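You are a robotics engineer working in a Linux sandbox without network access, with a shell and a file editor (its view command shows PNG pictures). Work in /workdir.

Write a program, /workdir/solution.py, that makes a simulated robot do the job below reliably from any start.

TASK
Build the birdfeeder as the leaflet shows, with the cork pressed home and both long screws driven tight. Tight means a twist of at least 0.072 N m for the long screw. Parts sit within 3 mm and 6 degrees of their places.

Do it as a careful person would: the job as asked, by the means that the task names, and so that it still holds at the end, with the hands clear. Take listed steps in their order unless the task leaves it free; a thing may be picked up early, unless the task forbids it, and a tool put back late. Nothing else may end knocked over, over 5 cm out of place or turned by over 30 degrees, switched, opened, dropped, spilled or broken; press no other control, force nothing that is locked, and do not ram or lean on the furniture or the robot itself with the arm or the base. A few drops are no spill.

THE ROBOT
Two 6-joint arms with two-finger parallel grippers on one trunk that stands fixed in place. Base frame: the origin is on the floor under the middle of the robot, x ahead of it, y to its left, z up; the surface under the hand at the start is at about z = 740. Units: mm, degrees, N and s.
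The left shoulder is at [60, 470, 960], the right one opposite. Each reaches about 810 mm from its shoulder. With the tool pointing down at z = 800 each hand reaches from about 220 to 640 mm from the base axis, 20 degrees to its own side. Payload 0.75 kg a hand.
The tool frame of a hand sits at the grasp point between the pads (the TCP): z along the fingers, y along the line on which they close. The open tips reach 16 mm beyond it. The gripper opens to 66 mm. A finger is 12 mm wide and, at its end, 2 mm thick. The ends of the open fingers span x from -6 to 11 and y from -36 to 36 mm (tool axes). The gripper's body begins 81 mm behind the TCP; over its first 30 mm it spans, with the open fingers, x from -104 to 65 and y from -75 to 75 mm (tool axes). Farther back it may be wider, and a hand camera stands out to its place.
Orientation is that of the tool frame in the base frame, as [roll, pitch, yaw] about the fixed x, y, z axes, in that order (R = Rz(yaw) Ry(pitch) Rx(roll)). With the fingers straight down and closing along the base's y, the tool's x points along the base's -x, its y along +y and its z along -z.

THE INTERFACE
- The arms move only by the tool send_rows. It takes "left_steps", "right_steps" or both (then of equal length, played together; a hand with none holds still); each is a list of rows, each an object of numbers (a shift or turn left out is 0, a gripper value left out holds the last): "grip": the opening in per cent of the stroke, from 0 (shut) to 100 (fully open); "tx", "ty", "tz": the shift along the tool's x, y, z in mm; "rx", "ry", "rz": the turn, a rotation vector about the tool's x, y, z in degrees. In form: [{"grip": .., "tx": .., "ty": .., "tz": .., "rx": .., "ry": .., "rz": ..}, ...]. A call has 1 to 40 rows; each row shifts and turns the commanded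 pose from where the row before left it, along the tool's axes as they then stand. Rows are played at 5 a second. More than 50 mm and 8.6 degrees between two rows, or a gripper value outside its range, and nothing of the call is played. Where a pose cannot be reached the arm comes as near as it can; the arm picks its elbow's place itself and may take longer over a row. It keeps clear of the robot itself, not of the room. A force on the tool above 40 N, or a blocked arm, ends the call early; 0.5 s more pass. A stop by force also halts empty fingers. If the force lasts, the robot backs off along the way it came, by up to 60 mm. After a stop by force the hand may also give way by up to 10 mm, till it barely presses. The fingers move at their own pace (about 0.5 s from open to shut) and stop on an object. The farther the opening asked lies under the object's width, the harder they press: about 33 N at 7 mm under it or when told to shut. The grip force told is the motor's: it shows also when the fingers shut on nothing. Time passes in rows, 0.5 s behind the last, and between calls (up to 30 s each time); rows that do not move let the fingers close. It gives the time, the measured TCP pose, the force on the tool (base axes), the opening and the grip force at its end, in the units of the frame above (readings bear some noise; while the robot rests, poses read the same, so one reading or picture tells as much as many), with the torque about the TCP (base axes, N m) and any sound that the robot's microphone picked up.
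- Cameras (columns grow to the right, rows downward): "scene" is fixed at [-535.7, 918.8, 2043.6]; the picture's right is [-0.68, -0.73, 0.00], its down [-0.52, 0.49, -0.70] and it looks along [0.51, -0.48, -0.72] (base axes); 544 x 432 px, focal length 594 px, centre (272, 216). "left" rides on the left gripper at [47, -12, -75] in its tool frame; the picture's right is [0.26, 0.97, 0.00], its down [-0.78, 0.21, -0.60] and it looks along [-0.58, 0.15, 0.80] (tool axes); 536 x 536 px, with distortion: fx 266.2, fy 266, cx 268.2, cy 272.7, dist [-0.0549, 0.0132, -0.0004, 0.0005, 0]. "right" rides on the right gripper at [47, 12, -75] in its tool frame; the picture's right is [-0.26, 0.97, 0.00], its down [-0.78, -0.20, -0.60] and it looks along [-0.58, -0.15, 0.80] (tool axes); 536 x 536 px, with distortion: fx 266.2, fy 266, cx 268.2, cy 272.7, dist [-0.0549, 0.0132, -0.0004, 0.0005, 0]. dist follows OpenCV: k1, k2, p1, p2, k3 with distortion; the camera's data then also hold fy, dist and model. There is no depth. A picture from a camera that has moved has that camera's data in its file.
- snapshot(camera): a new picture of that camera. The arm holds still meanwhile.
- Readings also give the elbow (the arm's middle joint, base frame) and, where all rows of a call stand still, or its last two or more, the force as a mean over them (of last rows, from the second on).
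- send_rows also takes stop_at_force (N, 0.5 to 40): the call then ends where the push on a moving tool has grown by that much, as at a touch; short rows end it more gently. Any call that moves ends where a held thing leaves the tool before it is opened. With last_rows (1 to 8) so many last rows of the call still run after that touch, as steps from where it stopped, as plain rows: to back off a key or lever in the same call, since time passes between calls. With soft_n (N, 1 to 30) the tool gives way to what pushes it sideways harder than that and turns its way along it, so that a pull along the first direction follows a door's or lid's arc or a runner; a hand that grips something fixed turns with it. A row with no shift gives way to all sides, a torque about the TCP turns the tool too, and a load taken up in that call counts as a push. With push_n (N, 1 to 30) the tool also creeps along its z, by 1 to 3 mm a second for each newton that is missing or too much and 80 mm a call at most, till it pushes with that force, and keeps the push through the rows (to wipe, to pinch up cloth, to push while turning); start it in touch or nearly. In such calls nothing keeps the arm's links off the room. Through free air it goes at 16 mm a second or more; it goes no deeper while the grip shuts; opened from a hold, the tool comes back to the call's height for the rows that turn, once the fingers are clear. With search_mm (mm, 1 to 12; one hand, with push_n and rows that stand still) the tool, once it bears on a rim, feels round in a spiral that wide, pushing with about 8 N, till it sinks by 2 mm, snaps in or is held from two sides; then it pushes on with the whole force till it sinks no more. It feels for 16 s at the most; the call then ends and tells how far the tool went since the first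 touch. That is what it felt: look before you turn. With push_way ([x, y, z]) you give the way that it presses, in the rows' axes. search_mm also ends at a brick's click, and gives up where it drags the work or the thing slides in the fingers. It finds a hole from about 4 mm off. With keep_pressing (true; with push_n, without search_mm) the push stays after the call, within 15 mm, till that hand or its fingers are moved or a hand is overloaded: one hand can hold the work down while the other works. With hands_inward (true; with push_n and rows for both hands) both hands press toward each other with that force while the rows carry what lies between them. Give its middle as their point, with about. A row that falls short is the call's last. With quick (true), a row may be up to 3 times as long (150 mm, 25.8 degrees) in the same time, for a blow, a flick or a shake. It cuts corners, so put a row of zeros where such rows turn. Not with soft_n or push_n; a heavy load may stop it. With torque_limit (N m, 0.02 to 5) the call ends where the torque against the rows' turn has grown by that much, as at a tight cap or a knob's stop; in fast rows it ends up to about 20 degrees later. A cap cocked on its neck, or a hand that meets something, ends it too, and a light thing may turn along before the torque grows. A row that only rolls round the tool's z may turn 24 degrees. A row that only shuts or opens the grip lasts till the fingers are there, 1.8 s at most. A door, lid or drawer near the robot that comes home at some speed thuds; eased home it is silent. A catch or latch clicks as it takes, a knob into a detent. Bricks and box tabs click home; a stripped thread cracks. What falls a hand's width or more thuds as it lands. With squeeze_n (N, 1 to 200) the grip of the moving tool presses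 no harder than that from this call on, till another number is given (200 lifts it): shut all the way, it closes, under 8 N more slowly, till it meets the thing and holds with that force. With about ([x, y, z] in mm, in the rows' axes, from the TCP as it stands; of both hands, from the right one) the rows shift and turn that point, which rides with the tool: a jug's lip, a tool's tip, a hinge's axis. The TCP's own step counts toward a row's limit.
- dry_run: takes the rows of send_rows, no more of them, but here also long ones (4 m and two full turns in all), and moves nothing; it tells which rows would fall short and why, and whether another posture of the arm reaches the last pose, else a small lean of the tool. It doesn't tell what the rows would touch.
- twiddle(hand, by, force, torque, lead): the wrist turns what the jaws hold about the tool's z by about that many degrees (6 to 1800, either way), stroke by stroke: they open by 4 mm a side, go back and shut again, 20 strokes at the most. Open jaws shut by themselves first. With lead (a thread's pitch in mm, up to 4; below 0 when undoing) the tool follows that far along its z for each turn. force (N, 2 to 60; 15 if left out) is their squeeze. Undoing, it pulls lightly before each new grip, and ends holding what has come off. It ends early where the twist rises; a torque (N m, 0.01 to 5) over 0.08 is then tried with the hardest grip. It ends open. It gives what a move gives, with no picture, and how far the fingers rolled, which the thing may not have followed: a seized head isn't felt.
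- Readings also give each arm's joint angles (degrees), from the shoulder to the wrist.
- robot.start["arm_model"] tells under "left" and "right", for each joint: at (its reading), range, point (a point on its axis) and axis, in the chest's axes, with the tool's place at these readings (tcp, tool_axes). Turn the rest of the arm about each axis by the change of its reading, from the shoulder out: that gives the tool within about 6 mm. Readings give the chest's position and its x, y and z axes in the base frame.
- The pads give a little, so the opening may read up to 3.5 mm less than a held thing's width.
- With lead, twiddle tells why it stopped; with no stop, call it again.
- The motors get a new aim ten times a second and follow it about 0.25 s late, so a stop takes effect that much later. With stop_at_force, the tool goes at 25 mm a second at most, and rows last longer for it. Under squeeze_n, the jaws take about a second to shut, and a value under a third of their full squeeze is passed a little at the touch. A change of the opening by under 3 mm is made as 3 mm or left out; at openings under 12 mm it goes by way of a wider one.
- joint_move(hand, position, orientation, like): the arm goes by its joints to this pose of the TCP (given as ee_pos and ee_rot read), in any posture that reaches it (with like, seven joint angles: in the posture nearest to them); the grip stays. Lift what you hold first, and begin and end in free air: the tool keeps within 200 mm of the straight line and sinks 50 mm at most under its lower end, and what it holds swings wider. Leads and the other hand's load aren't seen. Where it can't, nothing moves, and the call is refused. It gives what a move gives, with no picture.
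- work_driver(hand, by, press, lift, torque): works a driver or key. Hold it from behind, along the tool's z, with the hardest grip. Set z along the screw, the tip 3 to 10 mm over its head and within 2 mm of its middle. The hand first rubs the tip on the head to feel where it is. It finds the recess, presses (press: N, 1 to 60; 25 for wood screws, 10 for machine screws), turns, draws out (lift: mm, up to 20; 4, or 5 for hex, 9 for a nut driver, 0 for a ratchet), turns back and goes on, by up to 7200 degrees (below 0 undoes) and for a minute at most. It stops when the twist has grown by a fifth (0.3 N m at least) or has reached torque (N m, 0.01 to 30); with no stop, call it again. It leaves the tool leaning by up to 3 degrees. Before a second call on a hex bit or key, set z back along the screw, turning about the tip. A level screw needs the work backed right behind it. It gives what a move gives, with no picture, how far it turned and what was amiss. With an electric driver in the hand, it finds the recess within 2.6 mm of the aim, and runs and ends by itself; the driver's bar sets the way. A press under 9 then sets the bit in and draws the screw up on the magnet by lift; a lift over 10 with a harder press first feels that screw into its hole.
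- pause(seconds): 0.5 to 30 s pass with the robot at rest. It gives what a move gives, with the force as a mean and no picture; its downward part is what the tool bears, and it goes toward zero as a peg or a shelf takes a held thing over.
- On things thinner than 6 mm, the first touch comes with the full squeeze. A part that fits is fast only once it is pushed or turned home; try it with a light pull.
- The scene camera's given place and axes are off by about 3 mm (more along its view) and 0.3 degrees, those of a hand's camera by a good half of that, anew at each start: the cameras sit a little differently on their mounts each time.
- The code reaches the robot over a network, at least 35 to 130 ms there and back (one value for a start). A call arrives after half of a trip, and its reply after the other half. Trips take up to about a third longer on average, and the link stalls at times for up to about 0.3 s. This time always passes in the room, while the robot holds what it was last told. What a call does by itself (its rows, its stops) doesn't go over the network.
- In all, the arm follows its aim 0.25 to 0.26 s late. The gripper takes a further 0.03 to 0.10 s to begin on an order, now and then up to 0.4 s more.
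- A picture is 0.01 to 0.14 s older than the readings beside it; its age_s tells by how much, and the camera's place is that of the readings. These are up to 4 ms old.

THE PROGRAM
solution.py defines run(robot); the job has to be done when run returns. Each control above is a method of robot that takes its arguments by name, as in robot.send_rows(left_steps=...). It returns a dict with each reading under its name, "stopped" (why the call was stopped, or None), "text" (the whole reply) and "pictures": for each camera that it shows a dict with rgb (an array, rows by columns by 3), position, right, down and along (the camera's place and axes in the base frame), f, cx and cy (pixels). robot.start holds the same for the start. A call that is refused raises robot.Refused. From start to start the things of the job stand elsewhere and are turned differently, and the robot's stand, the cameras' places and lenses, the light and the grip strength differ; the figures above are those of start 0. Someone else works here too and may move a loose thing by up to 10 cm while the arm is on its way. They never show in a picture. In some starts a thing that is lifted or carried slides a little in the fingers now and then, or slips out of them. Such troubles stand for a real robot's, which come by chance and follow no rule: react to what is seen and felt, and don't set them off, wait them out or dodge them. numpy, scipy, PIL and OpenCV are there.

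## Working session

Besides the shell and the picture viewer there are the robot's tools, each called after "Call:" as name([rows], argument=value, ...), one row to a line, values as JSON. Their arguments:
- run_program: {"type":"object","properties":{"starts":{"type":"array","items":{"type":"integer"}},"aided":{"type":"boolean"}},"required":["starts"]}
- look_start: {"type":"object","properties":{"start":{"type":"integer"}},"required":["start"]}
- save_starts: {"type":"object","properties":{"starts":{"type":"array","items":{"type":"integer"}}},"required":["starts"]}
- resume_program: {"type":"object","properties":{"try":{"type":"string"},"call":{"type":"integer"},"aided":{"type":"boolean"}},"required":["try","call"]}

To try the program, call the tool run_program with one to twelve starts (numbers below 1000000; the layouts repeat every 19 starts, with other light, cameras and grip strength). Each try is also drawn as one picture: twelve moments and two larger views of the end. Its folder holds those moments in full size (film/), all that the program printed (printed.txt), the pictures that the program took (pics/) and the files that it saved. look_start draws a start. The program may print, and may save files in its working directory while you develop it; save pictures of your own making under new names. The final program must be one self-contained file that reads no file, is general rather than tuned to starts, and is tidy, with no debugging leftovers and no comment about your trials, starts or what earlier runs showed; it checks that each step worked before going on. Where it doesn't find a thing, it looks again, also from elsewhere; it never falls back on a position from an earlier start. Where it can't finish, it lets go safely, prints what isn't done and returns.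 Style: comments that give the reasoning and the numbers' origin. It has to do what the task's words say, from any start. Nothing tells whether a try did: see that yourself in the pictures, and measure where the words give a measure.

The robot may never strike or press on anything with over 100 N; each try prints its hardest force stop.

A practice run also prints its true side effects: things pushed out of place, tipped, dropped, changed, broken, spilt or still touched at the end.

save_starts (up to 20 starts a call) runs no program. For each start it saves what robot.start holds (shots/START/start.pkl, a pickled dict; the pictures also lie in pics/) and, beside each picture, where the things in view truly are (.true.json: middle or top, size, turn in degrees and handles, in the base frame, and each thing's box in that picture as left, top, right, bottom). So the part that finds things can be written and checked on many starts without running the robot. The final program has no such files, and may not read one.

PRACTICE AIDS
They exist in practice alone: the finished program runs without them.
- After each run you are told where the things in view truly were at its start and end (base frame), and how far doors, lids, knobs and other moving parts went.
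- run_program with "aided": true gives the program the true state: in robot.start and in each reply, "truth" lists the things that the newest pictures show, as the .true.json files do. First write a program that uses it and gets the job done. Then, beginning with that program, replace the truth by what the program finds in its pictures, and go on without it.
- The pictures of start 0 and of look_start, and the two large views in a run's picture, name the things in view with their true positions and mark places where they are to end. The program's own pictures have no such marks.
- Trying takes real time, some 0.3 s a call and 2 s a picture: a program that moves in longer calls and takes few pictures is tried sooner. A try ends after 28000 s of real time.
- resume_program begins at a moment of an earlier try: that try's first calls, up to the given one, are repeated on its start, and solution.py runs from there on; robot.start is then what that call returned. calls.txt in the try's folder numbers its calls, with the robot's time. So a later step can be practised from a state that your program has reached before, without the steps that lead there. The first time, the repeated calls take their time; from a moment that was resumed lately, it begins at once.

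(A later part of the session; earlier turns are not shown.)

```bash
cd /workdir && cat src/a_geom.py src/b_shape.py src/c_parts.py
```

```text
import itertools
import math

import cv2
import numpy as np
from scipy.spatial import ConvexHull
from scipy.spatial.transform import Rotation

# ----------------------------------------------------------------------------
# Poses: 4 x 4 matrices in mm. A twist is (shift in mm, rotation vector in rad).
# ----------------------------------------------------------------------------
DEG = math.pi / 180
EX, EY, EZ = np.eye(3)


def turn(axis, degrees):
    return cv2.Rodrigues(np.asarray(axis, float) * degrees * DEG)[0]


def pose(at=(0, 0, 0), axes=None):
    result = np.eye(4)
    result[:3, 3] = at
    if axes is not None:
        result[:3, :3] = axes
    return result


def flat(x, y, z, yaw=0.0):
    """An upright pose."""
    return pose((x, y, z), turn(EZ, yaw))


def inv(T):
    return pose(-T[:3, :3].T @ T[:3, 3], T[:3, :3].T)


def apply(T, points):
    return np.asarray(points, float) @ T[:3, :3].T + T[:3, 3]


def shifted(T, by):
    return pose(T[:3, 3] + by, T[:3, :3])


def from_twist(twist):
    twist = np.asarray(twist, float)
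    return pose(twist[:3], cv2.Rodrigues(twist[3:].copy())[0])


def to_twist(T):
    R = T[:3, :3]
    axis = np.array([R[2, 1] - R[1, 2], R[0, 2] - R[2, 0], R[1, 0] - R[0, 1]]) / 2
    sin, cos = np.linalg.norm(axis), (np.trace(R) - 1) / 2
    if cos < -0.9:
        return np.r_[T[:3, 3], Rotation.from_matrix(R).as_rotvec()]
    return np.concatenate([T[:3, 3], axis * math.atan2(sin, cos) / max(sin, 1e-12)])


def skew(v):
    return np.array([[0, -v[2], v[1]], [v[2], 0, -v[0]], [-v[1], v[0], 0]])


def adjoint(T):
    """Carries a twist in T's own frame over to the frame that T is given in."""
    A = np.zeros((6, 6))
    A[:3, :3] = A[3:, 3:] = T[:3, :3]
    A[:3, 3:] = skew(T[:3, 3]) @ T[:3, :3]
    return A


def unit(v):
    v = np.asarray(v, float)
    return v / np.maximum(np.linalg.norm(v, axis=-1, keepdims=True), 1e-9)


def wrap(degrees, period=360.0):
    return (degrees + period / 2) % period - period / 2


def heading(v):
    return math.degrees(math.atan2(v[1], v[0]))


def yaw_of(T):
    return heading(T[:3, 0])


def angle_between(a, b):
    return math.degrees(math.acos(np.clip(unit(a) @ unit(b), -1, 1)))


def spread(mm, degrees):
    """Six standard deviations of a twist."""
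    return np.r_[np.broadcast_to(mm, 3), np.broadcast_to(degrees, 3) * DEG]


# ----------------------------------------------------------------------------
# Shapes: convex prisms, whose creases a picture shows as edges.
# ----------------------------------------------------------------------------
class Prism:
    """A convex outline drawn out along an axis; the outline's coordinates are the two next axes."""

    def __init__(self, outline, axis, low, high, sharp=True):
        outline = np.asarray(outline, float)
        n = len(outline)
        self.sharp = sharp
        self.corners = np.roll(np.vstack([np.c_[np.full(n, end), outline] for end in (low, high)]), axis, 1)
        side = np.roll(outline, -1, 0) - outline
        out = unit(np.c_[side[:, 1], -side[:, 0]])
        out *= np.sign(out[0] @ (outline[0] - outline.mean(0)))
        up = math.copysign(1, high - low)
        self.normals = np.roll(np.vstack([np.c_[np.zeros(n), out], [-up, 0, 0], [up, 0, 0]]), axis, 1)
        self.offsets = (self.normals @ self.corners.T).max(1)
        # Each crease: its two corners and its two faces.
        self.creases = [c for i in range(n) for c in (
            (i, (i + 1) % n, i, n), (n + i, n + (i + 1) % n, i, n + 1), (i, n + i, i, (i - 1) % n))]


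class Hull:
    """The convex hull of some points; it hides and obstructs, but is never looked for."""
    sharp = False

    def __init__(self, points):
        self.corners = np.array(points, float)
        hull = ConvexHull(self.corners)
        planes = np.unique(hull.equations.round(4), axis=0)
        self.normals, self.offsets = planes[:, :3], -planes[:, 3]
        self.creases = {tuple(sorted(pair)) for face in hull.simplices for pair in itertools.combinations(face, 2)}


def box(x0, x1, y0, y1, z0, z1, sharp=True):
    return Prism([(x0, y0), (x1, y0), (x1, y1), (x0, y1)], 2, z0, z1, sharp)


def drum(radius, axis, low, high, centre=(0, 0)):
    """A cylinder; its edges are given as rings and rods."""
    a = np.arange(12) * math.pi / 6
    return Prism(0.98 * radius * np.c_[np.cos(a), np.sin(a)] + centre, axis, low, high, sharp=False)


class Shape:
    """rings: (centre, normal of the face, radius, is a hole).
    rods: (end, end, radius, radius) and, for a rounded edge, the way that it faces.
    lines: (end, end, normal, normal) for edges that no prism has."""

    def __init__(self, prisms, rings=(), rods=(), lines=(), step=3.0, skip=None):
        self.prisms, self.rings, self.rods, self.step = prisms, rings, rods, step
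        self.corners = np.vstack([p.corners for p in prisms])
        self.middle = (self.corners.min(0) + self.corners.max(0)) / 2
        self.half = np.ptp(self.corners, axis=0) / 2
        self.radius = np.linalg.norm(self.corners - self.middle, axis=1).max()
        wire = np.vstack([np.linspace(a, b, 2 + int(np.linalg.norm(b - a) / 5))
                          for p in prisms for a, b in (p.corners[list(c[:2])] for c in p.creases)])
        self.wire = wire[np.unique(np.rint(wire / 2), axis=0, return_index=True)[1]]
        most = max(len(p.offsets) for p in prisms)
        self.normals = np.array([np.resize(p.normals, (most, 3)) for p in prisms])
        self.offsets = np.array([np.resize(p.offsets, most) for p in prisms])
        self.lines = [(p.corners[a], p.corners[b], p.normals[f], p.normals[g])
                      for p in prisms if p.sharp for a, b, f, g in p.creases]
        own = len(self.lines)
        self.lines += [tuple(np.array(line, float)) for line in lines]
        rows = []
        for k, (a, b, n1, n2) in enumerate(self.lines):
            length = np.linalg.norm(b - a)
            count = max(1, round((length - 2) / step))
            for t in (1 + (np.arange(count) + 0.5) / count * (length - 2)) / length:
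                rows.append(np.r_[a + t * (b - a), (b - a) / length, n1, n2, k, t])
        for k, (centre, normal, radius, hole) in enumerate(rings, len(self.lines)):
            u = unit(np.cross(normal, EX if abs(normal[0]) < 0.9 else EY))
            v = np.cross(normal, u)
            for t in np.linspace(0, 2 * math.pi, max(12, int(2 * math.pi * radius / step)), endpoint=False):
                out = u * math.cos(t) + v * math.sin(t)
                rows.append(np.r_[centre + radius * out, np.cross(normal, out), normal, normal if hole else out, k, t])
        rows = np.array(rows).reshape(-1, 14)
        point, n1, n2 = rows[:, :3], rows[:, 6:9], rows[:, 9:12]
        # Where prisms abut there is no crease: the space just outside a face is then filled.
        buried = np.zeros(len(rows), bool)
        for a, b in ((n1, n2), (n2, n1)):
            buried |= self.distance(point + 0.3 * a - 0.3 * unit(b - a * (a * b).sum(1, keepdims=True))) < 0
        buried &= rows[:, 12] < own
        if skip:
            buried |= skip(*point.T)
        self.samples = rows[~buried]

    def distance(self, points):
        """How far the points lie outside the shape at least; below zero inside."""
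        beyond = self.normals.reshape(-1, 3) @ points.T - self.offsets.reshape(-1, 1)
        return beyond.reshape(self.offsets.shape + (-1,)).max(1).min(0)

    def near(self, points, reach):
        return points[(np.abs(points - self.middle) < self.half + reach).all(1)]

    def hides(self, eye, points, margin=-0.15):
        """Which points the shape, grown by the margin, hides from the eye; all in the shape's frame."""
        sight = points - eye
        closest = np.clip(sight @ (self.middle - eye) / (sight * sight).sum(1), 0, 1)
        hidden = np.linalg.norm(eye + closest[:, None] * sight - self.middle, axis=1) < self.radius + 1
        if hidden.any():
            room = (self.offsets + margin - self.normals @ eye).astype(np.float32)[..., None]
            rate = self.normals.astype(np.float32) @ sight[hidden].T.astype(np.float32)
            with np.errstate(divide='ignore', invalid='ignore'):
                t = room / rate
            enter = np.where(rate < 0, t, 0).max(1)
            leave = np.where(rate >= 0, t, 1).min(1)
            hidden[hidden] = (np.maximum(enter, 0) < np.minimum(leave, 1)).any(0)
        return hidden

    def edges(self, eye):
        """Edge samples facing the eye, as rows of point, tangent, two normals, line number, parameter."""
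        rows = self.samples
        sight = unit(eye - rows[:, :3])
        facing = np.maximum((sight * rows[:, 6:9]).sum(1), (sight * rows[:, 9:12]).sum(1))
        found = [rows[facing > 0.05]]
        for k, (a, b, ra, rb, *faces) in enumerate(self.rods):
            a, b = np.array(a, float), np.array(b, float)
            count = max(2, round(np.linalg.norm(b - a) / self.step))
            t = ((np.arange(count) + 0.5) / count)[:, None]
            axis, radius = unit(b - a), ra + t * (rb - ra)
            toward = eye - a - ((eye - a) @ axis) * axis
            # The outline is where the surface's normal stands square to the line of sight.
            cos = (ra + (rb - ra) * ((eye - a) @ axis) / np.linalg.norm(b - a)) / np.linalg.norm(toward)
            if abs(cos) < 0.9:
                for side in (-1, 1):
                    out = cos * unit(toward) + side * math.sqrt(1 - cos ** 2) * np.cross(axis, unit(toward))
                    if faces and out @ unit(faces[0]) < math.sqrt(0.5):
                        continue
                    fixed = np.r_[unit(b - a + (rb - ra) * out), out, out, -1 - 2 * k - (side > 0)]
                    found.append(np.c_[a + t * (b - a) + radius * out, np.tile(fixed, (count, 1)), t])
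        return np.vstack(found)




def gap(a, Ta, b, Tb, enough=25.0):
    """The room between two shapes, up to enough. Two convex bodies meet with an edge in the other."""
    between = inv(Ta) @ Tb
    if np.linalg.norm(apply(between, b.middle) - a.middle) > a.radius + b.radius + enough:
        return enough
    for shape, other, T in ((a, b, between), (b, a, inv(between))):
        points = shape.near(apply(T, other.wire), max(enough, 0))
        if len(points):
            enough = min(enough, shape.distance(points).min())
    return enough


# ----------------------------------------------------------------------------
# The kit. Sizes are in mm, measured in close pictures of the parts. A thing's frame lies in the
# middle of its underside as it stands, with x along the feeder's ridge (a perch's: on its axis).
# ----------------------------------------------------------------------------
TABLE = 740.0
SIGNS = (-1, 1)
FLOOR = 16.0                     # the tray's floor
GABLE_X = 75.0                   # gables and screws stand this far from the middle
RIDGE = FLOOR + 100 + 17.8       # floor, gable and ridge board
FOOT = 2.2                       # the hanger's foot
SCREW_LENGTH, SCREW_HEAD = 132.0, 4.0


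def on_table(x, y, z):
    """Edges on the table are lost in their own shadow."""
    return z < 0.5


def base_shape():
    prisms = [box(-110, 110, -75, 75, 0, FLOOR)]
    for s in SIGNS:
        prisms += [box(-110, 110, s * 67, s * 75, FLOOR, 28), box(s * 102, s * 110, -67, 67, FLOOR, 28),
                   box(s * 59.5, s * 65.5, -56.5, 56.5, FLOOR, 25), box(s * 84.5, s * 90.5, -56.5, 56.5, FLOOR, 25),
                   box(-59.5, 59.5, s * 20.8, s * 25.2, FLOOR, 21)]
        for t in SIGNS:
            prisms += [box(s * 65.5, s * 84.5, t * 50.5, t * 56.5, FLOOR, 25), box(s * 86, s * 110, t * 75, t * 107.3, 0, 10),
                       box(s * 86, s * 110, t * 80.7, t * 87.5, 10, 20), box(s * 86, s * 110, t * 100.5, t * 107.3, 10, 20),
                       box(s * 103, s * 110, t * 87.5, t * 100.5, 10, 20)]
    return Shape(prisms, [((s * GABLE_X, 0, FLOOR), EZ, 2.7, True) for s in SIGNS], skip=on_table)


def gable_shape():
    """The grooves, 4.4 wide and 6 deep, are in the +x face."""
    def outline(*ys):
        return [(ys[-1], 0), (ys[0], 0)] + [(y, min(100, 100 - 0.462 * (abs(y) - 22))) for y in ys]

    prisms = [Prism(outline(-50, -22, 22, 50), 0, -9, 3), Prism(outline(-34, -22, 22, 34), 0, 3, 9)]
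    for s in SIGNS:
        prisms += [Prism(outline(s * 38.4, s * 50), 0, 3, 9), box(3, 9, s * 34, s * 38.4, 0, 22.5)]
    return Shape(prisms, [((0, 0, 100), EZ, 3.35, True)], step=2.5)


def roof_shape():
    prisms = [box(-110, 110, -22, 22, 24.2, 42)]
    prisms += [Prism([(s * 22, 24.2), (s * 73.9, 0), (s * 74, 6.7), (s * 22, 31.1)], 0, -110, 110) for s in SIGNS]
    return Shape(prisms, [((x, 0, 42), EZ, r, True) for x, r in ((-GABLE_X, 3.7), (0, 13.5), (GABLE_X, 3.7))])


def hanger_shape():
    prisms, rings = [box(-60.4, 60.4, -11.9, 11.9, 35.6, 37.6), drum(12.5, 1, -2.4, 2.4, (49.7, 0))], []
    for s in SIGNS:
        prisms += [box(s * 60.4, s * 62.4, -11.9, 11.9, 0, 37.6), box(s * 62.4, s * 88, -11.9, 11.9, 0, FOOT)]
        rings += [((s * GABLE_X, 0, FOOT), EZ, 3.5, True), ((0, s * 2.4, 49.7), s * EY, 12.5, False),
                  ((0, s * 2.4, 49.7), s * EY, 7.9, True)]
    return Shape(prisms, rings, step=2)


def driver_shape():
    """From the bit's tip up: shaft, nose with the way bar, rounded body with a black pad on each x face."""
    c, r = 14.8, 6.2
    prisms = [Prism([(20.7, c), (c, 20.7), (-c, 20.7), (-20.7, c), (-20.7, -c), (-c, -20.7), (c, -20.7), (20.7, -c)],
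                    2, 101, 207.5, False),
              drum(14, 2, 78, 101), drum(3, 2, 0, 78), box(-4.5, 4.5, -24, 0, 79, 90, False)]
    rods, lines = [((0, 0, 84), (0, 0, 100), 14.1, 14.1), ((0, 0, 8), (0, 0, 72), 3.1, 3.1)], []
    for s, t in itertools.product(SIGNS, SIGNS):
        z = 154.2 + t * (53.8 - r)
        rods += [((s * c, t * c, 100.4 + r), (s * c, t * c, 208 - r), r, r, (s, t, 0)),
                 ((s * c, -c, z), (s * c, c, z), r, r, (s, 0, t)), ((-c, s * c, z), (c, s * c, z), r, r, (0, s, t))]
        lines += [((s * 21, t * 13.6, 114.2), (s * 21, t * 13.6, 178.5), s * EX, s * EX),
                  ((s * 21, -13.6, 146.3 + t * 32.2), (s * 21, 13.6, 146.3 + t * 32.2), s * EX, s * EX)]
    return Shape(prisms, (), rods, lines, step=2.5)


def pane_rack_shape():
    rails = [box(-84.8, 84.8, s * 30 + t * 2.4, s * 30 + t * 10, 7.6, 27.8) for s in SIGNS for t in SIGNS]
    return Shape([box(-84.8, 84.8, -49.7, 49.7, 0, 7.6)] + rails, skip=on_table)


def perch_rack_shape():
    prisms = [box(-62.3, 62.3, -5.8, 5.8, 0, 4.8)]
    for s in SIGNS:
        prisms += [box(s * 62.3, s * 78, -45, 45, 0, 9.7)]
        prisms += [box(s * 62.3, s * 78, c + t * 7.2, c + t * 11.6, 9.7, 15.7) for c in (-28.2, 28.2) for t in SIGNS]
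    return Shape(prisms, skip=on_table)


class Kind:
    """colour: its class in colours(). mass: kg, from its volume. symmetry: the turn about z that leaves it
    the same. lift: how far it must rise to come clear of a rack. rests: poses in which it lies on the table."""

    def __init__(self, name, shape, colour, mass=0.0, symmetry=180, lift=25, rests=(np.eye(4),)):
        self.name, self.shape, self.colour, self.mass = name, shape, colour, mass
        self.symmetry, self.lift, self.rests = symmetry, lift, rests


BASE = Kind('base', base_shape(), 'wood', 0.35)
WEDGE = Kind('wedge', Shape([Prism([(-20, 0), (20, 0), (20, 12.7), (0, 31.8), (-20, 12.7)], 0, -59, 59)], step=2), 'wood', 0.05)
PERCH = Kind('perch', Shape([drum(6, 0, -102, 102)], [((s * 102, 0, 0), s * EX, 6, False) for s in SIGNS],
                            [((-102, 0, 0), (102, 0, 0), 6, 6)], step=2),
             'pale', 0.015, rests=(pose((0, 0, 6)), pose((0, 0, 15.7))))
GABLE = Kind('gable', gable_shape(), 'wood', 0.09, symmetry=360)
PANE = Kind('pane', Shape([box(-71.4, 71.4, -1.5, 1.5, 0, 68)], step=2.5,
                          skip=lambda x, y, z: (np.abs(x) > 68) & (np.abs(z - 34) > 31)), 'blue', 0.035, lift=32)
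ROOF = Kind('roof', roof_shape(), 'green', 0.2)
CORK = Kind('cork', Shape([drum(17, 2, 12, 23.3), drum(11.3, 2, 0, 12)],
                          [((0, 0, 23.2), EZ, 16.9, False), ((0, 0, 12.3), -EZ, 16.9, False)],
                          [((0, 0, 13), (0, 0, 22), 17, 17)], step=1.5), 'pale', 0.005, symmetry=15)
HANGER = Kind('hanger', hanger_shape(), 'grey', 0.1)
SCREW = Kind('screw', Shape([drum(2, 2, 0, 128), drum(4.5, 2, 128, 132)],
                            [((0, 0, 131.8), EZ, 4.4, False), ((0, 0, 128), -EZ, 4.4, False)],
                            [((0, 0, 2), (0, 0, 127), 2, 2), ((0, 0, 128), (0, 0, 132), 4.5, 4.5)], step=2),
             'grey', 0.013, symmetry=15, lift=68)
DRIVER = Kind('driver', driver_shape(), 'red', 0.3, symmetry=360, lift=66)
PANE_RACK = Kind('pane rack', pane_rack_shape(), 'pale')
PERCH_RACK = Kind('perch rack', perch_rack_shape(), 'pale')
SCREW_BLOCK = Kind('screw block', Shape([box(-46, 46, -20.3, 20.3, 0, 62)], skip=on_table), 'pale')
DRIVER_BLOCK = Kind('driver block', Shape([box(-96, 96, -32, 32, 0, 70)],
                                          [((s * 41.5, 0, 70), EZ, 4, True) for s in SIGNS], skip=on_table), 'pale')
HAND_DRIVER = Kind('hand driver', Shape([drum(18, 2, 90, 197), drum(3, 2, 70, 90)]), 'pale')
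LEAFLET = Kind('leaflet', Shape([Prism([(-96, 0), (96, 0), (57, 265)], 0, -210, 210, False)], step=6,
                                lines=[((s * 211, -93, 5), (s * 211, 55, 261), (0, -0.87, 0.5), s * EX) for s in SIGNS]
                                + [((-211, -93.5, 4.5), (211, -93.5, 4.5), (0, -0.87, 0.5), (0, -0.87, 0.5))]),
               'grey', symmetry=360)

# Where the leaflet puts each part, in the base's frame.
SEATS = {
    WEDGE: [flat(0, 0, FLOOR)],
    PERCH: [flat(0, s * 94, 16) for s in SIGNS],
    GABLE: [flat(-GABLE_X, 0, FLOOR), flat(GABLE_X, 0, FLOOR, 180)],
    PANE: [flat(0, s * 36.2, FLOOR + 22.5) for s in SIGNS],
    ROOF: [flat(0, 0, RIDGE - 42)],
    CORK: [flat(0, 0, RIDGE - 12)],
    HANGER: [flat(0, 0, RIDGE)],
    SCREW: [flat(s * GABLE_X, 0, FLOOR) for s in SIGNS],
}
```

```bash
cd /workdir && cat src/d_arm.py src/f_hand.py src/h_bench.py
```

```text
# ----------------------------------------------------------------------------
# Belief: one Kalman filter over the arms' hidden errors and the poses of all things.
# ----------------------------------------------------------------------------
class Belief:
    """Each member owns a block of the state and has locate(): its pose in the room, and how a change
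    of the state twists that pose (in the room's axes)."""
    SIZE = 204  # two arms of 30 numbers, and up to 24 things of 6

    def __init__(self):
        self.P = np.zeros((self.SIZE, self.SIZE))
        self.members, self.used = [], 0

    def enter(self, member, deviations):
        member.block = slice(self.used, self.used + len(deviations))
        self.used += len(deviations)
        self.members.append(member)
        self.reset(member.block, deviations)

    def reset(self, block, deviations):
        self.P[block, :] = self.P[:, block] = 0
        self.loosen(block, deviations)

    def loosen(self, block, deviations):
        self.P[block, block] += np.diag(np.square(deviations))

    def relative(self, a, b):
        """b's pose in a's frame (the room's if a is None), and how the state twists it in b's own axes."""
        T, J = b.locate()
        Ta, Ja = a.locate() if a else (np.eye(4), 0)
        return inv(Ta) @ T, adjoint(inv(T)) @ (J - Ja)

    def doubt(self, a, b):
        G = self.relative(a, b)[1]
        return G @ self.P @ G.T

    def learn(self, a, b, T, weight, pull=0.0):
        """Takes in that b's pose in a's frame is T, twisted by what solves weight @ twist = pull."""
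        total = np.zeros(self.SIZE)
        for _ in range(3):
            now, G = self.relative(a, b)
            PG = self.P @ G.T
            gain = PG @ np.linalg.inv(np.eye(6) + weight @ G @ PG)
            step = gain @ (pull + weight @ (to_twist(inv(now) @ T) + G @ total)) - total
            total += step
            for member in self.members:
                member.nudge(step[member.block])
            if np.abs((G @ step)[3:]).max() < 0.3 * DEG:
                break
        self.P -= gain @ weight @ PG.T
        self.P = (self.P + self.P.T) / 2


class Thing:
    """Its pose is kept in its parent's frame: the room (None), a hand, or the thing that it sits in."""

    def __init__(self, belief, kind, T, deviations, parent=None):
        self.belief, self.kind, self.shape, self.T, self.parent = belief, kind, kind.shape, T, parent
        self.seat = None
        belief.enter(self, deviations)

    def nudge(self, step):
        if step.any():
            self.T = self.T @ from_twist(step)

    def pose(self):
        return self.parent.pose() @ self.T if self.parent else self.T

    def locate(self):
        T, J = self.parent.locate() if self.parent else (np.eye(4), np.zeros((6, Belief.SIZE)))
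        T = T @ self.T
        J[:, self.block] += adjoint(T)
        return T, J

    def pass_to(self, parent, deviations):
        """Changes the parent and keeps the pose, which the change disturbs by about the deviations."""
        self.T, G = self.belief.relative(parent, self)
        P = self.belief.P
        P[self.block, :] = G @ P
        P[:, self.block] = P @ G.T
        self.parent = parent
        self.belief.loosen(self.block, deviations)

    def put(self, parent, T, deviations):
        self.parent, self.T = parent, T
        self.belief.reset(self.block, deviations)


# ----------------------------------------------------------------------------
# The arms. Link lengths and joint ranges are those of robot.start["arm_model"].
# ----------------------------------------------------------------------------
UPPER_ARM, FOREARM, WRIST = np.array([60.0, 0, 300]), 300.0, 199.8
LOWEST, HIGHEST = np.array([-175, -104, 2, -175, 8, -175]), np.array([175, 70, 178, 175, 126, 175])
REACH = 594.0  # of 606: closer to the stretched arm the elbow swings far for every millimetre
TIP = np.array([3.5, 0, 16])  # the middle of the fingers' ends
OPENING = 66.0

# The gripper in the tool frame, from the task's figures and from its outline in the hand cameras.
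# A finger's y counts outward from its pad.
FINGER = ([(x, y, 16) for x in (-1.2, 8.7) for y in (0, 1.5)] + [(-23, 5.5, -53), (-23, 27, -53), (20, 5, -37), (20, 22, -37)],
          [(x, y, z) for x, z in ((19, -42), (26, -45), (28, -52), (20, -75), (-30, -75), (-30, -64), (-23, -53))
           for y in (6.5, 26.5)])
GRIPPER_BODY = [box(-38, 28, -76, 76, -108, -75, False), box(-40, 30, -25, 25, -170, -108, False),
                box(-120, -40, -26, 26, -146, -89, False)]

# The stand's table-like top as the robot keeps clear of it, and each arm's turret on it.
STAND = Shape([box(-100, 175, -700, 700, 770, 837, False)] + [drum(95, 2, 837, 1000, (60, s * 470)) for s in SIGNS])


def rotation_y(a):
    c, s = math.cos(a), math.sin(a)
    return np.array([[c, 0, s], [0, 1, 0], [-s, 0, c]])


def rotation_z(a):
    c, s = math.cos(a), math.sin(a)
    return np.array([[c, -s, 0], [s, c, 0], [0, 0, 1]])


class Arm:
    """q holds the six joint angles as they are read. The true arm differs by `error`: an offset and a
    scale error at each joint, a twist of the arm on its stand, one of the camera on the hand, and a
    small twist of the hand that changes with the posture and stands for everything else."""
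    WANDER = spread(0.3, 0.04)
    DEVIATIONS = np.r_[0.7, 0.7, 0.7, 2.5, 2.5, 2.5, [0.12] * 6, spread(4, 0.2), spread(1.5, 0.2), WANDER]

    def __init__(self, belief, name, start):
        self.belief, self.name, self.side = belief, name, 1 if name == 'left' else -1
        self.shoulder = np.array([60.0, 470.0 * self.side, 960.0])
        self.error = np.zeros(30)
        belief.enter(self, self.DEVIATIONS)
        self.held, self.shapes = None, {}
        self.q = self.solve(self.reading(start), strict=False)
        self.width = start[name + '_grip_width']
        self.mount = inv(self.reading(start)) @ given_pose(start['pictures'][name])

    def reading(self, reply):
        axes = Rotation.from_euler('xyz', reply[self.name + '_ee_rot'], degrees=True).as_matrix()
        return pose(reply[self.name + '_ee_pos'], axes)

    def links(self, q):
        """The ideal arm: its tool pose, and a point and the axis of each joint."""
        a = np.asarray(q) * DEG
        turret = rotation_z(-self.side * a[0])
        fore = turret @ rotation_y(a[1] + a[2])
        rolled = fore @ rotation_z(-self.side * a[3])
        hand = rolled @ rotation_y(a[4]) @ rotation_z(-self.side * a[5])
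        elbow = self.shoulder + turret @ rotation_y(a[1]) @ UPPER_ARM
        wrist = elbow + FOREARM * fore[:, 2]
        points = np.array([self.shoulder, self.shoulder, elbow, wrist, wrist, wrist])
        axes = np.array([-self.side * EZ, turret[:, 1], turret[:, 1], -self.side * fore[:, 2], rolled[:, 1],
                         -self.side * hand[:, 2]])
        return pose(wrist + WRIST * hand[:, 2], hand), points, axes

    def solve(self, T, strict=True):
        """The ideal arm's joint angles, elbow up; None where the wrist is out of reach."""
        x, y, z = T[:3, 3] - WRIST * T[:3, 2] - self.shoulder
        span, upper = math.sqrt(x * x + y * y + z * z), math.hypot(60, 300)
        if strict and not 120 < span < REACH:
            return None
        azimuth, slope = math.atan2(y, x), math.atan2(math.hypot(x, y), z)
        lower = slope - math.acos(min(1, (upper ** 2 + span ** 2 - FOREARM ** 2) / (2 * upper * span))) - math.atan2(60, 300)
        fore = slope + math.acos(min(1, (FOREARM ** 2 + span ** 2 - upper ** 2) / (2 * FOREARM * span)))
        R = (rotation_z(azimuth) @ rotation_y(fore)).T @ T[:3, :3]
        return np.array([-self.side * azimuth, lower, fore - lower, -self.side * math.atan2(R[1, 2], R[0, 2]),
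                         math.acos(np.clip(R[2, 2], -1, 1)), -self.side * math.atan2(R[2, 1], -R[2, 0])]) / DEG

    def footing(self):
        return pose(self.shoulder) @ from_twist(self.error[12:18]) @ pose(-self.shoulder)

    def bent(self, q):
        return q + self.error[:6] + self.error[6:12] * q / 100

    def pose(self, q=None):
        """Where the tool truly is."""
        return self.footing() @ self.links(self.bent(self.q if q is None else q))[0] @ from_twist(self.error[24:])

    def joints_for(self, T, margin=3.0):
        """The readings at which the tool truly is at T, or None."""
        q = self.solve(inv(self.footing()) @ T @ inv(from_twist(self.error[24:])))
        if q is None:
            return None
        q = (q - self.error[:6]) / (1 + self.error[6:12] / 100)
        return q if (q > LOWEST + margin).all() and (q < HIGHEST - margin).all() and abs(q[3]) < 120 else None

    def locate(self, q=None):
        q = self.q if q is None else q
        _, points, axes = self.links(self.bent(q))
        T, footing = self.pose(q), self.footing()
        joints = adjoint(footing) @ np.c_[np.cross(points, axes), axes].T * DEG
        J = np.zeros((6, Belief.SIZE))
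        J[:, self.block] = np.c_[joints, joints * q / 100, adjoint(footing @ pose(self.shoulder)), np.zeros((6, 6)), adjoint(T)]
        return T, J

    def camera_on_hand(self):
        return self.mount @ from_twist(self.error[18:24])

    def nudge(self, step):
        self.error += step

    def moved_to(self, q):
        """What was learnt of the posture's own error fades over some 40 degrees of joint travel."""
        keep = math.exp(-np.linalg.norm(q - self.q) / 40)
        block = slice(self.block.stop - 6, self.block.stop)
        self.error[24:] *= keep
        self.belief.P[block, :] *= keep
        self.belief.P[:, block] *= keep
        self.belief.loosen(block, self.WANDER * math.sqrt(1 - keep ** 2))
        self.q = q

    def fingers(self, width):
        return [np.array(points) * (1, s, 1) + (0, s * width / 2, 0) for s in SIGNS for points in FINGER]

    def gripper(self, width=None):
        width = int(round(self.width if width is None else width))
        if width not in self.shapes:
            camera = box(28, 65, -12 * self.side - 14, -12 * self.side + 14, -98, -67, False)
            self.shapes[width] = Shape([Hull(points) for points in self.fingers(width)] + GRIPPER_BODY + [camera])
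        return self.shapes[width]

    def bones(self, q):
        """Points along the upper arm, forearm and wrist; the links are some 40 mm thick around them."""
        T, points, _ = self.links(self.bent(q))
        return np.vstack([np.linspace(points[1], points[2], 6)[2:], np.linspace(points[2], points[3], 11)[1:],
                          apply(T, (0, 0, -165))])


# ----------------------------------------------------------------------------
# Driving an arm.
# ----------------------------------------------------------------------------
class Trouble(Exception):
    """A step did not work out; it may be tried again."""


DOWN = np.diag([-1.0, 1, -1])
FAST, STEADY, SLOW = 34.0, 12.0, 3.0  # mm a row


def facing(yaw, pitch=0.0, roll=0.0):
    """Tool axes: fingers down, camera looking along the yaw; the pitch swings the fingers that way."""
    return turn(EZ, yaw) @ turn(EY, -pitch) @ turn(EX, roll) @ DOWN


def backed(T, by):
    return T @ pose((0, 0, -by))


def size_of(step):
    """A step's length in mm, where the 8.6 degrees allowed to a row count as its 50 mm."""
    twist = to_twist(step)
    return max(np.linalg.norm(twist[:3]), np.linalg.norm(twist[3:]) / DEG * 50 / 8.6)


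class Hand(Arm):
    """Each joint is a spring with friction. It trails its aim by a sag, in proportion to gravity's
    torque, and by a band in the direction of travel. Both are added to the aims beforehand; the
    figures are from slow moves to and fro, and a small filter for each joint keeps them up to date."""
    SAG = np.array([0, 0.16, 0.13, 0.77, 1.1, 0])           # degrees per N m
    BAND = np.array([0.25, 0.25, 0.55, 0.22, 0.22, 0.42])   # degrees

    def __init__(self, bench, name):
        super().__init__(bench.belief, name, bench.robot.start)
        self.bench = bench
        self.aim = None                                      # the commanded pose, while it is known
        self.lags = np.c_[np.zeros(6), self.BAND]
        self.lag_doubt = np.tile(np.diag([0.2, 0.08]) ** 2, (6, 1, 1))

    def lag(self, q, way):
        T, points, axes = self.links(q)
        weights = [((points[1] + points[2]) / 2, 0.8, 2), ((points[2] + points[3]) / 2, 0.6, 3), (apply(T, (0, 0, -120)), 0.9, 6)]
        if self.held:
            weights.append((apply(T @ self.held.T, self.held.shape.middle), self.held.kind.mass, 6))
        torque = np.zeros(6)
        for at, mass, joints in weights:
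            arm = at - points[:joints]
            torque[:joints] += 9.81e-3 * mass * (axes[:joints, 1] * arm[:, 0] - axes[:joints, 0] * arm[:, 1])
        band = self.lags[:, 1] + np.r_[0, 0.09 * abs(torque[1]), np.zeros(4)]
        return self.lags[:, 0] - self.SAG * torque + band * way

    def learn_lag(self, goal, way, travel):
        self.lag_doubt[:, 0, 0] += 0.02 ** 2 + (0.003 * min(travel, 40)) ** 2
        for j in np.flatnonzero(np.abs(way) > 0.9):
            h, P = np.array([1, way[j]]), self.lag_doubt[j]
            gain = P @ h / (h @ P @ h + 0.04 ** 2)
            self.lags[j] += gain * np.clip(goal[j] - self.q[j], -0.6, 0.6)
            P -= np.outer(gain, h @ P)
        self.lags[:, 1] = np.clip(self.lags[:, 1], 0.3 * self.BAND, 2 * self.BAND)

    def grip_of(self, width):
        return float(np.clip(width / OPENING * 100, 0, 100))

    def send(self, rows, **options):
        return self.bench.call('send_rows', **{self.name + '_steps': rows}, **options)

    def resume(self):
        """Makes the commanded pose known: rows only tell changes, a joint move tells the pose itself."""
        aim = self.links(self.q + self.lag(self.q, 0))[0]
        self.bench.call('joint_move', hand=self.name, position=aim[:3, 3].tolist(), like=np.insert(self.q, 2, 0).tolist(),
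                        orientation=Rotation.from_matrix(aim[:3, :3]).as_euler('xyz', degrees=True).tolist())
        self.aim = aim

    def play(self, aims, width=None, **options):
        """Sends the commanded poses as rows. A stop, by force or because a held thing is lost, is trouble."""
        rows = []
        for aim in aims:
            for left in range(math.ceil(size_of(inv(self.aim) @ aim) / 48 + 1e-9), 0, -1):
                twist = to_twist(inv(self.aim) @ aim) / left
                rows.append(dict(zip(('tx', 'ty', 'tz', 'rx', 'ry', 'rz'), np.r_[twist[:3], twist[3:] / DEG].tolist())))
                self.aim = self.aim @ from_twist(twist)
        if width is not None:
            rows[0]['grip'] = self.grip_of(width)
        for first in range(0, len(rows), 40):
            reply = self.send(rows[first:first + 40], **options)
            if reply['stopped']:
                self.aim = self.reading(reply)
                raise Trouble(f"the {self.name} arm was stopped: {reply['stopped']}")
        return reply

    def follow(self, path, speed, width=None, free=True):
        """Runs along joint waypoints, easing in and out. The last row takes the band away again, or the
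        joints would creep on. Only moves through free air teach the lags."""
        if self.aim is None:
            self.resume()
        path = np.vstack([self.q, path])
        poses = [self.links(q)[0] for q in path]
        steps = [max(size_of(inv(a) @ b), 5 * np.abs(dq).max()) for a, b, dq in zip(poses, poses[1:], np.diff(path, axis=0))]
        length = np.r_[0, np.cumsum(steps)]
        t = np.linspace(0, 1, 3 + math.ceil(1.5 * length[-1] / speed))
        rows = np.stack([np.interp(length[-1] * t * t * (3 - 2 * t), length, joint) for joint in path.T], 1)
        way, aims = np.zeros(6), []
        for before, q in zip(rows, rows[1:]):
            way = np.clip(way + (q - before) / 0.03, -1, 1)
            aims.append(self.links(q + self.lag(q, way))[0])
        goal = path[-1]
        reply = self.play(aims + [aims[-1]] * 2 + [self.links(goal + self.lag(goal, 0))[0]], width)
        if free:
            self.learn_lag(goal, way, np.linalg.norm(goal - path[0]))
        return reply

    def straight(self, start, goal, margin=1.0):
        """Joint waypoints along a straight line of the true tool, or None."""
        twist = to_twist(inv(start) @ goal)
        count = 1 + int(size_of(from_twist(twist)) / 12)
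        path = [self.joints_for(start @ from_twist(twist * (k + 1) / count), margin) for k in range(count)]
        return None if any(q is None for q in path) else path

    def go(self, goal, speed=STEADY, width=None, free=True):
        path = self.straight(self.pose(), goal)
        if path is None:
            raise Trouble(f'the {self.name} arm cannot reach')
        return self.follow(path, speed, width, free)

    def open_to(self, width):
        reply = self.send([{'grip': self.grip_of(width)}])
        return reply[self.name + '_grip_width']


class Bench:
    def __init__(self, robot):
        self.robot, self.belief, self.things = robot, Belief(), []
        self.left, self.right = self.hands = Hand(self, 'left'), Hand(self, 'right')

    def call(self, control, **arguments):
        try:
            reply = getattr(self.robot, control)(**arguments)
        except self.robot.Refused as refusal:
            raise Trouble(f'{control} was refused: {refusal}') from None
        for hand in self.hands:
            if hand.name + '_ee_pos' in reply:
                hand.moved_to(hand.solve(hand.reading(reply), strict=False))
                hand.width = reply[hand.name + '_grip_width']
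        return reply

    def snap(self, hand):
        picture = self.call('snapshot', camera=hand.name)['pictures'][hand.name]
        hand.moved_to(hand.solve(given_pose(picture) @ inv(hand.mount), strict=False))
        return View(hand, picture, hand.q, hand.width)
```

```bash
cd /workdir && cat src/e_view.py dev/lib.py dev/wrap.py
```

```text
# ----------------------------------------------------------------------------
# Pictures: a thing's pose is measured by laying its shape's edges on the picture's edges.
# ----------------------------------------------------------------------------
def given_pose(picture):
    axes = np.c_[picture['right'], picture['down'], picture['along']]
    return pose(picture['position'], Rotation.from_matrix(axes).as_matrix())


class Lens:
    def __init__(self, picture):
        self.size = np.asarray(picture['rgb']).shape[1::-1]
        self.focal = np.array([picture['f'], picture.get('fy', picture['f'])], float)
        self.centre = np.array([picture['cx'], picture['cy']], float)
        self.dist = np.array(picture.get('dist', np.zeros(5)), float)

    def project(self, points):
        z = np.maximum(points[:, 2], 1.0)
        x, y = np.clip(points[:, 0] / z, -2, 2), np.clip(points[:, 1] / z, -2, 2)
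        k1, k2, p1, p2, k3 = self.dist
        r2 = x * x + y * y
        gain = 1 + r2 * (k1 + r2 * (k2 + r2 * k3))
        return np.stack([x * gain + 2 * p1 * x * y + p2 * (r2 + 2 * x * x),
                         y * gain + 2 * p2 * x * y + p1 * (r2 + 2 * y * y)], 1) * self.focal + self.centre


class Edges:
    """Samples of a shape's edges as a camera sees them from the pose T."""

    def __init__(self, lens, rows, T, step):
        self.rows = rows
        points = apply(T, rows[:, :3])
        self.pixel = lens.project(points)
        flow = np.stack([lens.project(points + 0.01 * T[:3, k]) - self.pixel for k in range(3)], 1) * 100
        along = np.einsum('nk,nkp->np', rows[:, 3:6], flow)
        self.normal = unit(along) @ np.array([[0., 1], [-1, 0]])
        across = np.einsum('nkp,np->nk', flow, self.normal)
        # Pixels across the edge for each unit of a twist in the shape's axes.
        self.J = np.c_[across, np.cross(rows[:, :3], across)]
        # Samples closer than 4 pixels share their noise.
        self.share = np.minimum(np.linalg.norm(along, axis=1) * step / 4, 1.5)
        self.zoom = np.linalg.norm(across, axis=1)

    def weights(self, trust):
        """A sample scatters by 0.6 pixels; a whole line is off by 0.15 pixels and 0.08 mm besides."""
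        weight = trust * self.share / 0.6 ** 2
        line = np.unique(self.rows[:, 12], return_inverse=True)[1]
        return weight / (1 + np.bincount(line, weight)[line] * (0.15 ** 2 + (0.08 * self.zoom) ** 2))


class Viewpoint:
    """A hand's camera at the joint angles q, with the picture's area that its own fingers cover."""

    def __init__(self, arm, lens, q, width):
        self.arm, self.lens, self.q = arm, lens, q
        self.blocked = np.ones(lens.size[::-1], np.uint8)
        self.blocked[4:-4, 4:-4] = 0
        to_camera = inv(arm.camera_on_hand())
        for points in arm.fingers(width):
            # Grown by 1.2 mm for the camera's uncertain place on the hand.
            seen = apply(to_camera, np.vstack([points + s * 1.2 * axis for s in SIGNS for axis in (EX, EY, EZ)]))
            outline = cv2.convexHull((seen[:, :2] / np.maximum(seen[:, 2:], 3)).astype(np.float32))[:, 0]
            outline = np.linspace(outline, np.roll(outline, -1, 0), 5, endpoint=False, axis=1).reshape(-1, 2)
            outline = np.rint(lens.project(np.c_[outline, np.ones(len(outline))] * 10)).astype(np.int32)
            cv2.fillPoly(self.blocked, [outline], 1)
            cv2.polylines(self.blocked, [outline], True, 1, 5)

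    def pose(self):
        return self.arm.pose(self.q) @ self.arm.camera_on_hand()

    def locate(self):
        T, J = self.arm.locate(self.q)
        T = T @ self.arm.camera_on_hand()
        J[:, self.arm.block.start + 18:self.arm.block.start + 24] += adjoint(T)
        return T, J

    def shows(self, points):
        """Which points, in the camera's frame, fall on the free part of the picture."""
        u, v = np.clip(np.rint(self.lens.project(points)).astype(int), 0, np.array(self.lens.size) - 1).T
        return (points[:, 2] > 10) & (self.blocked[v, u] == 0)

    def visible(self, shape, T, screens=(), stride=1):
        """The edge samples in sight; screens are other shapes with their poses in the camera's frame."""
        eye = inv(T)[:3, 3]
        rows = shape.edges(eye)[::stride]
        rows = rows[self.shows(apply(T, rows[:, :3]))]
        lifted = rows[:, :3] + 0.4 * unit(eye - rows[:, :3]) + 0.2 * (rows[:, 6:9] + rows[:, 9:12])
        for other, To, margin in [(shape, T, -0.15)] + [(other, To, 0.3) for other, To in screens]:
            if len(rows):
                back = inv(To)
                keep = ~other.hides(back[:3, 3], apply(back @ T, lifted), margin)
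                rows, lifted = rows[keep], lifted[keep]
        return rows


class Match:
    """A fitted pose in the camera's frame. weight and pull: the normal equations of the edges alone.
    support: the share of the expected edges that the picture shows there. length: those, in pixels."""

    def __init__(self, T, weight, pull, support, length):
        self.T, self.weight, self.pull, self.support, self.length = T, weight, pull, support, length


class View(Viewpoint):
    def __init__(self, arm, picture, q, width):
        super().__init__(arm, Lens(picture), q, width)
        self.image = cv2.GaussianBlur(np.asarray(picture['rgb'], np.float32), (0, 0), 0.6)
        # Most of a picture is plain, so its median slope is the camera's grain.
        slope = np.linalg.norm(self.image[::4, 2::4] - self.image[::4, :-2:4][:, :self.image[:, 2::4].shape[1]], axis=2) / 2
        self.grain = float(np.median(slope[self.blocked[::4, 2::4] == 0]))

    def slopes(self, edges, reach):
        """The colour's slope across each sample, from -reach to reach pixels in half pixels."""
        steps = np.arange(-reach - 0.5, reach + 0.6, 0.5)
        along = edges.normal @ np.array([[0., 1], [-1, 0]])
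        profile = 0
        for side in (-1.2, 0, 1.2):
            at = ((edges.pixel + side * along)[:, None] + steps[:, None] * edges.normal[:, None]).astype(np.float32)
            profile = profile + cv2.remap(self.image, at, None, cv2.INTER_CUBIC, borderMode=cv2.BORDER_REPLICATE) / 3
        return np.linalg.norm(profile[:, 2:] - profile[:, :-2], axis=2)

    def peaks(self, edges, reach):
        """The places of the slope's peaks across each sample, and how clearly each is an edge (0 to 1)."""
        slope = self.slopes(edges, reach + 0.5)
        before, here, after = slope[:, :-2], slope[:, 1:-1], slope[:, 2:]
        strength = np.where((here > before) & (here >= after), np.maximum(here - 1 - 1.2 * self.grain, 0), 0)
        offset = 0.25 * (before - after) / np.minimum(before - 2 * here + after, -1e-6)
        return np.arange(-reach, reach + 0.1, 0.5) + np.clip(offset, -0.25, 0.25), strength / (strength + 6)

    def nearest(self, edges, tolerance):
        offset, clear = self.peaks(edges, int(2 * tolerance + 1))
        trust = clear / (1 + (offset / tolerance) ** 2) ** 2
        best = np.arange(len(trust)), trust.argmax(1)
        return offset[best], trust[best]

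    def refine(self, shape, T, rows, expected, prior, tolerances):
        """Gauss-Newton steps; the prior holds what the edges leave free."""
        for tolerance in tolerances:
            edges = Edges(self.lens, rows, T, shape.step)
            offset, trust = self.nearest(edges, tolerance)
            weight = edges.weights(trust) * min(1, 0.8 / tolerance) ** 2
            H, pull = edges.J.T @ (weight[:, None] * edges.J), edges.J.T @ (weight * offset)
            step = np.linalg.solve(H + prior, pull - prior @ to_twist(inv(expected) @ T))
            T = T @ from_twist(step)
        shown = trust @ edges.share
        return Match(T, H, pull - H @ step, shown / max(edges.share.sum(), 1e-6), 4 * shown)

    def match(self, shape, expected, doubt, screens=(), guess=None, search=8.0):
        """The best fit near the expected pose, whose covariance is doubt. Parallel edges make many wrong
        fits, so poses are drawn at random around the best so far, up to some `search` pixels, till that
        brings nothing better: once where the doubt spans two pixels, four times where it spans eight."""
        T = expected if guess is None else guess
        prior = np.linalg.inv(doubt + np.diag(spread(0.05, 0.02) ** 2))
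        random = np.random.default_rng(0)
        best, idle, patience = -np.inf, 0, 1
        while idle < patience:
            rows = self.visible(shape, T, screens)
            if len(rows) < 8:
                return None
            few = rows[::1 + len(rows) // 250]
            edges = Edges(self.lens, few, T, shape.step * len(rows) / len(few))
            moves = edges.J.T @ edges.J / len(few)
            scatter = np.linalg.inv(prior / 4 + moves / search ** 2)
            wide = math.sqrt(np.trace(moves @ scatter))
            starts = [T] + (self.draw(edges, T, scatter, moves, wide, random) if wide > 1.5 else [])
            fits = [self.refine(shape, start, few, expected, prior, (2, 1.3, 0.8)) for start in starts]
            errors = [to_twist(inv(expected) @ fit.T) for fit in fits]
            # One standard deviation against the prior counts as much as a pixel and a half of edge.
            merit = [fit.length * len(rows) / len(few) - 1.5 * e @ prior @ e for fit, e in zip(fits, errors)]
            idle = 0 if max(merit) > best + 0.03 * abs(max(merit)) + 1 else idle + 1
            best, T, patience = max(best, *merit), fits[int(np.argmax(merit))].T, min(int(wide / 4), 4)
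        rows = self.visible(shape, T, screens)
        return self.refine(shape, T, rows, expected, prior, (1, 0.7, 0.7)) if len(rows) >= 8 else None

    def draw(self, edges, T, scatter, moves, wide, random):
        """Up to four distinct poses that lay the samples on edges, each draw narrower than the one before."""
        reach = int(2 * wide + 3)
        clear = self.peaks(edges, reach)[1].astype(np.float32)
        twists = random.standard_normal((2000, 6)) @ np.linalg.cholesky(scatter).T * random.uniform(0.2, 1, (2000, 1))
        for blur, count in ((max(wide / 8, 1), 16), (max(wide / 16, 0.8), 10), (0.7, 4)):
            table = cv2.GaussianBlur(cv2.dilate(clear, np.ones((1, 1 + 2 * int(2 * blur)))), (0, 1), 2 * blur)
            place = np.clip(np.rint(2 * (twists @ edges.J.T + reach)).astype(int), 0, table.shape[1] - 1)
            twists, best = twists[np.argsort(-(table[np.arange(len(table)), place] @ edges.share))], []
            while len(best) < count and len(twists):
                best.append(twists[0])
                twists = twists[(((twists - best[-1]) @ moves) * (twists - best[-1])).sum(1) > (1.5 * blur) ** 2]
            narrow = np.linalg.cholesky(np.linalg.inv(np.linalg.inv(scatter) + moves / blur ** 2))
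            twists = np.repeat(best, 100, 0) + random.standard_normal((100 * len(best), 6)) @ narrow.T * 0.7
        return [T @ from_twist(twist) for twist in best]
import os
os.environ.setdefault('OMP_NUM_THREADS','1'); os.environ.setdefault('OPENBLAS_NUM_THREADS','1')
import glob, pickle, time, sys
for _f in sorted(glob.glob('/workdir/src/*.py')):
    exec(compile(open(_f).read(), _f, 'exec'))
np.set_printoptions(precision=2, suppress=True, linewidth=170)
cv2.setNumThreads(1)
def overlay(view, items, scale=2, rot=True, label=''):
    "items: (shape, T in camera frame, screens, colour)"
    im=np.clip(view.image,0,255).astype(np.uint8)[:,:,::-1]
    im=cv2.resize(im,None,fx=scale,fy=scale,interpolation=cv2.INTER_CUBIC)
    for shape,T,screens,col in items:
        rows=view.visible(shape,T,screens)
        if len(rows):
            for u,v in (view.lens.project(apply(T,rows[:,:3]))+.5)*scale-.5:
                im[min(int(round(v)),im.shape[0]-1),min(int(round(u)),im.shape[1]-1)]=col
    if rot: im=im[::-1,::-1].copy()
    cv2.putText(im,label,(3,14),0,0.5,(0,255,255),1)
    return im
def sheet(ims,cols,out):
    ims=list(ims)
    H=max(i.shape[0] for i in ims);W=max(i.shape[1] for i in ims)
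    ims=[cv2.copyMakeBorder(i,0,H-i.shape[0],0,W-i.shape[1],0) for i in ims]
    while len(ims)%cols: ims.append(ims[0]*0)
    cv2.imwrite(out,np.vstack([np.hstack(ims[i:i+cols]) for i in range(0,len(ims),cols)]))
def tw(T):
    t=to_twist(T); return np.r_[t[:3],t[3:]/DEG]
def sds(P):
    t=np.sqrt(np.diag(P)); return np.r_[t[:3],t[3:]/DEG]
def scatter(sets,label='',W=300,H=240):
    im=np.full((H,W,3),255,np.uint8); X=np.concatenate([s[0] for s in sets]); Y=np.concatenate([s[1] for s in sets])
    x0,x1,y0,y1=X.min(),X.max()+1e-6,Y.min(),Y.max()+1e-6
    for x,y,c in sets:
        for a,b in zip(x,y): cv2.circle(im,(int(5+(a-x0)/(x1-x0)*(W-10)),int(H-5-(b-y0)/(y1-y0)*(H-25))),2,c,-1)
    cv2.putText(im,'%s x%.2f..%.2f y%.2f..%.2f'%(label,x0,x1,y0,y1),(2,12),0,.4,(0,0,0)); cv2.rectangle(im,(0,0),(W-1,H-1),(150,150,150)); return im
"dev only: logs every call; pictures as png"
import pickle, time, cv2, numpy as np
def _pack(r):
    r=dict(r)
    if r.get('pictures'):
        r['pictures']={c:dict(p,rgb=cv2.imencode('.png',np.asarray(p['rgb']),[cv2.IMWRITE_PNG_COMPRESSION,1])[1].tobytes()) for c,p in r['pictures'].items()}
    return r
def unpack(r):
    r=dict(r)
    if r.get('pictures'):
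        r['pictures']={c:dict(p,rgb=cv2.imdecode(np.frombuffer(p['rgb'],np.uint8),1)) for c,p in r['pictures'].items()}
    return r
class Log:
    def __init__(s,robot):
        s.robot=robot; s.Refused=robot.Refused; s.start=robot.start; s.f=open('log.pk','wb'); s.n=0; s.last=robot.start; s.real=0; s.t0=time.time()
        pickle.dump(('start',{},_pack(robot.start)),s.f)
    def __getattr__(s,n):
        def f(**k):
            t=time.time(); s.n+=1
            try: r=getattr(s.robot,n)(**k)
            except s.Refused as e:
                pickle.dump((n,k,{'refused':str(e)}),s.f); s.f.flush(); raise
            s.real+=time.time()-t
            pickle.dump((n,k,_pack(r)),s.f); s.f.flush()
            if 'left_ee_pos' in r: s.last=r
            return r
        return f
def load(run):
    L=[]
    with open(run+'/log.pk','rb') as f:
        while True:
            try: L.append(pickle.load(f))
            except EOFError: return L
class Replay:
    class Refused(Exception): pass
    class End(BaseException): pass
    def __init__(s,run,until=None): s.L=load(run); s.start=unpack(s.L[0][2]); s.n=0; s.until=until or len(s.L)-1; s.last=s.start
    def __getattr__(s,n):
        def f(**k):
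            if s.n>=s.until or s.L[s.n+1][0]!=n: raise s.End(f'{s.n} wanted {n}')
            s.n+=1; r=s.L[s.n][2]
            if 'refused' in r: raise s.Refused(r['refused'])
            if 'left_ee_pos' in r: s.last=r
            return unpack(r)
        return f
```

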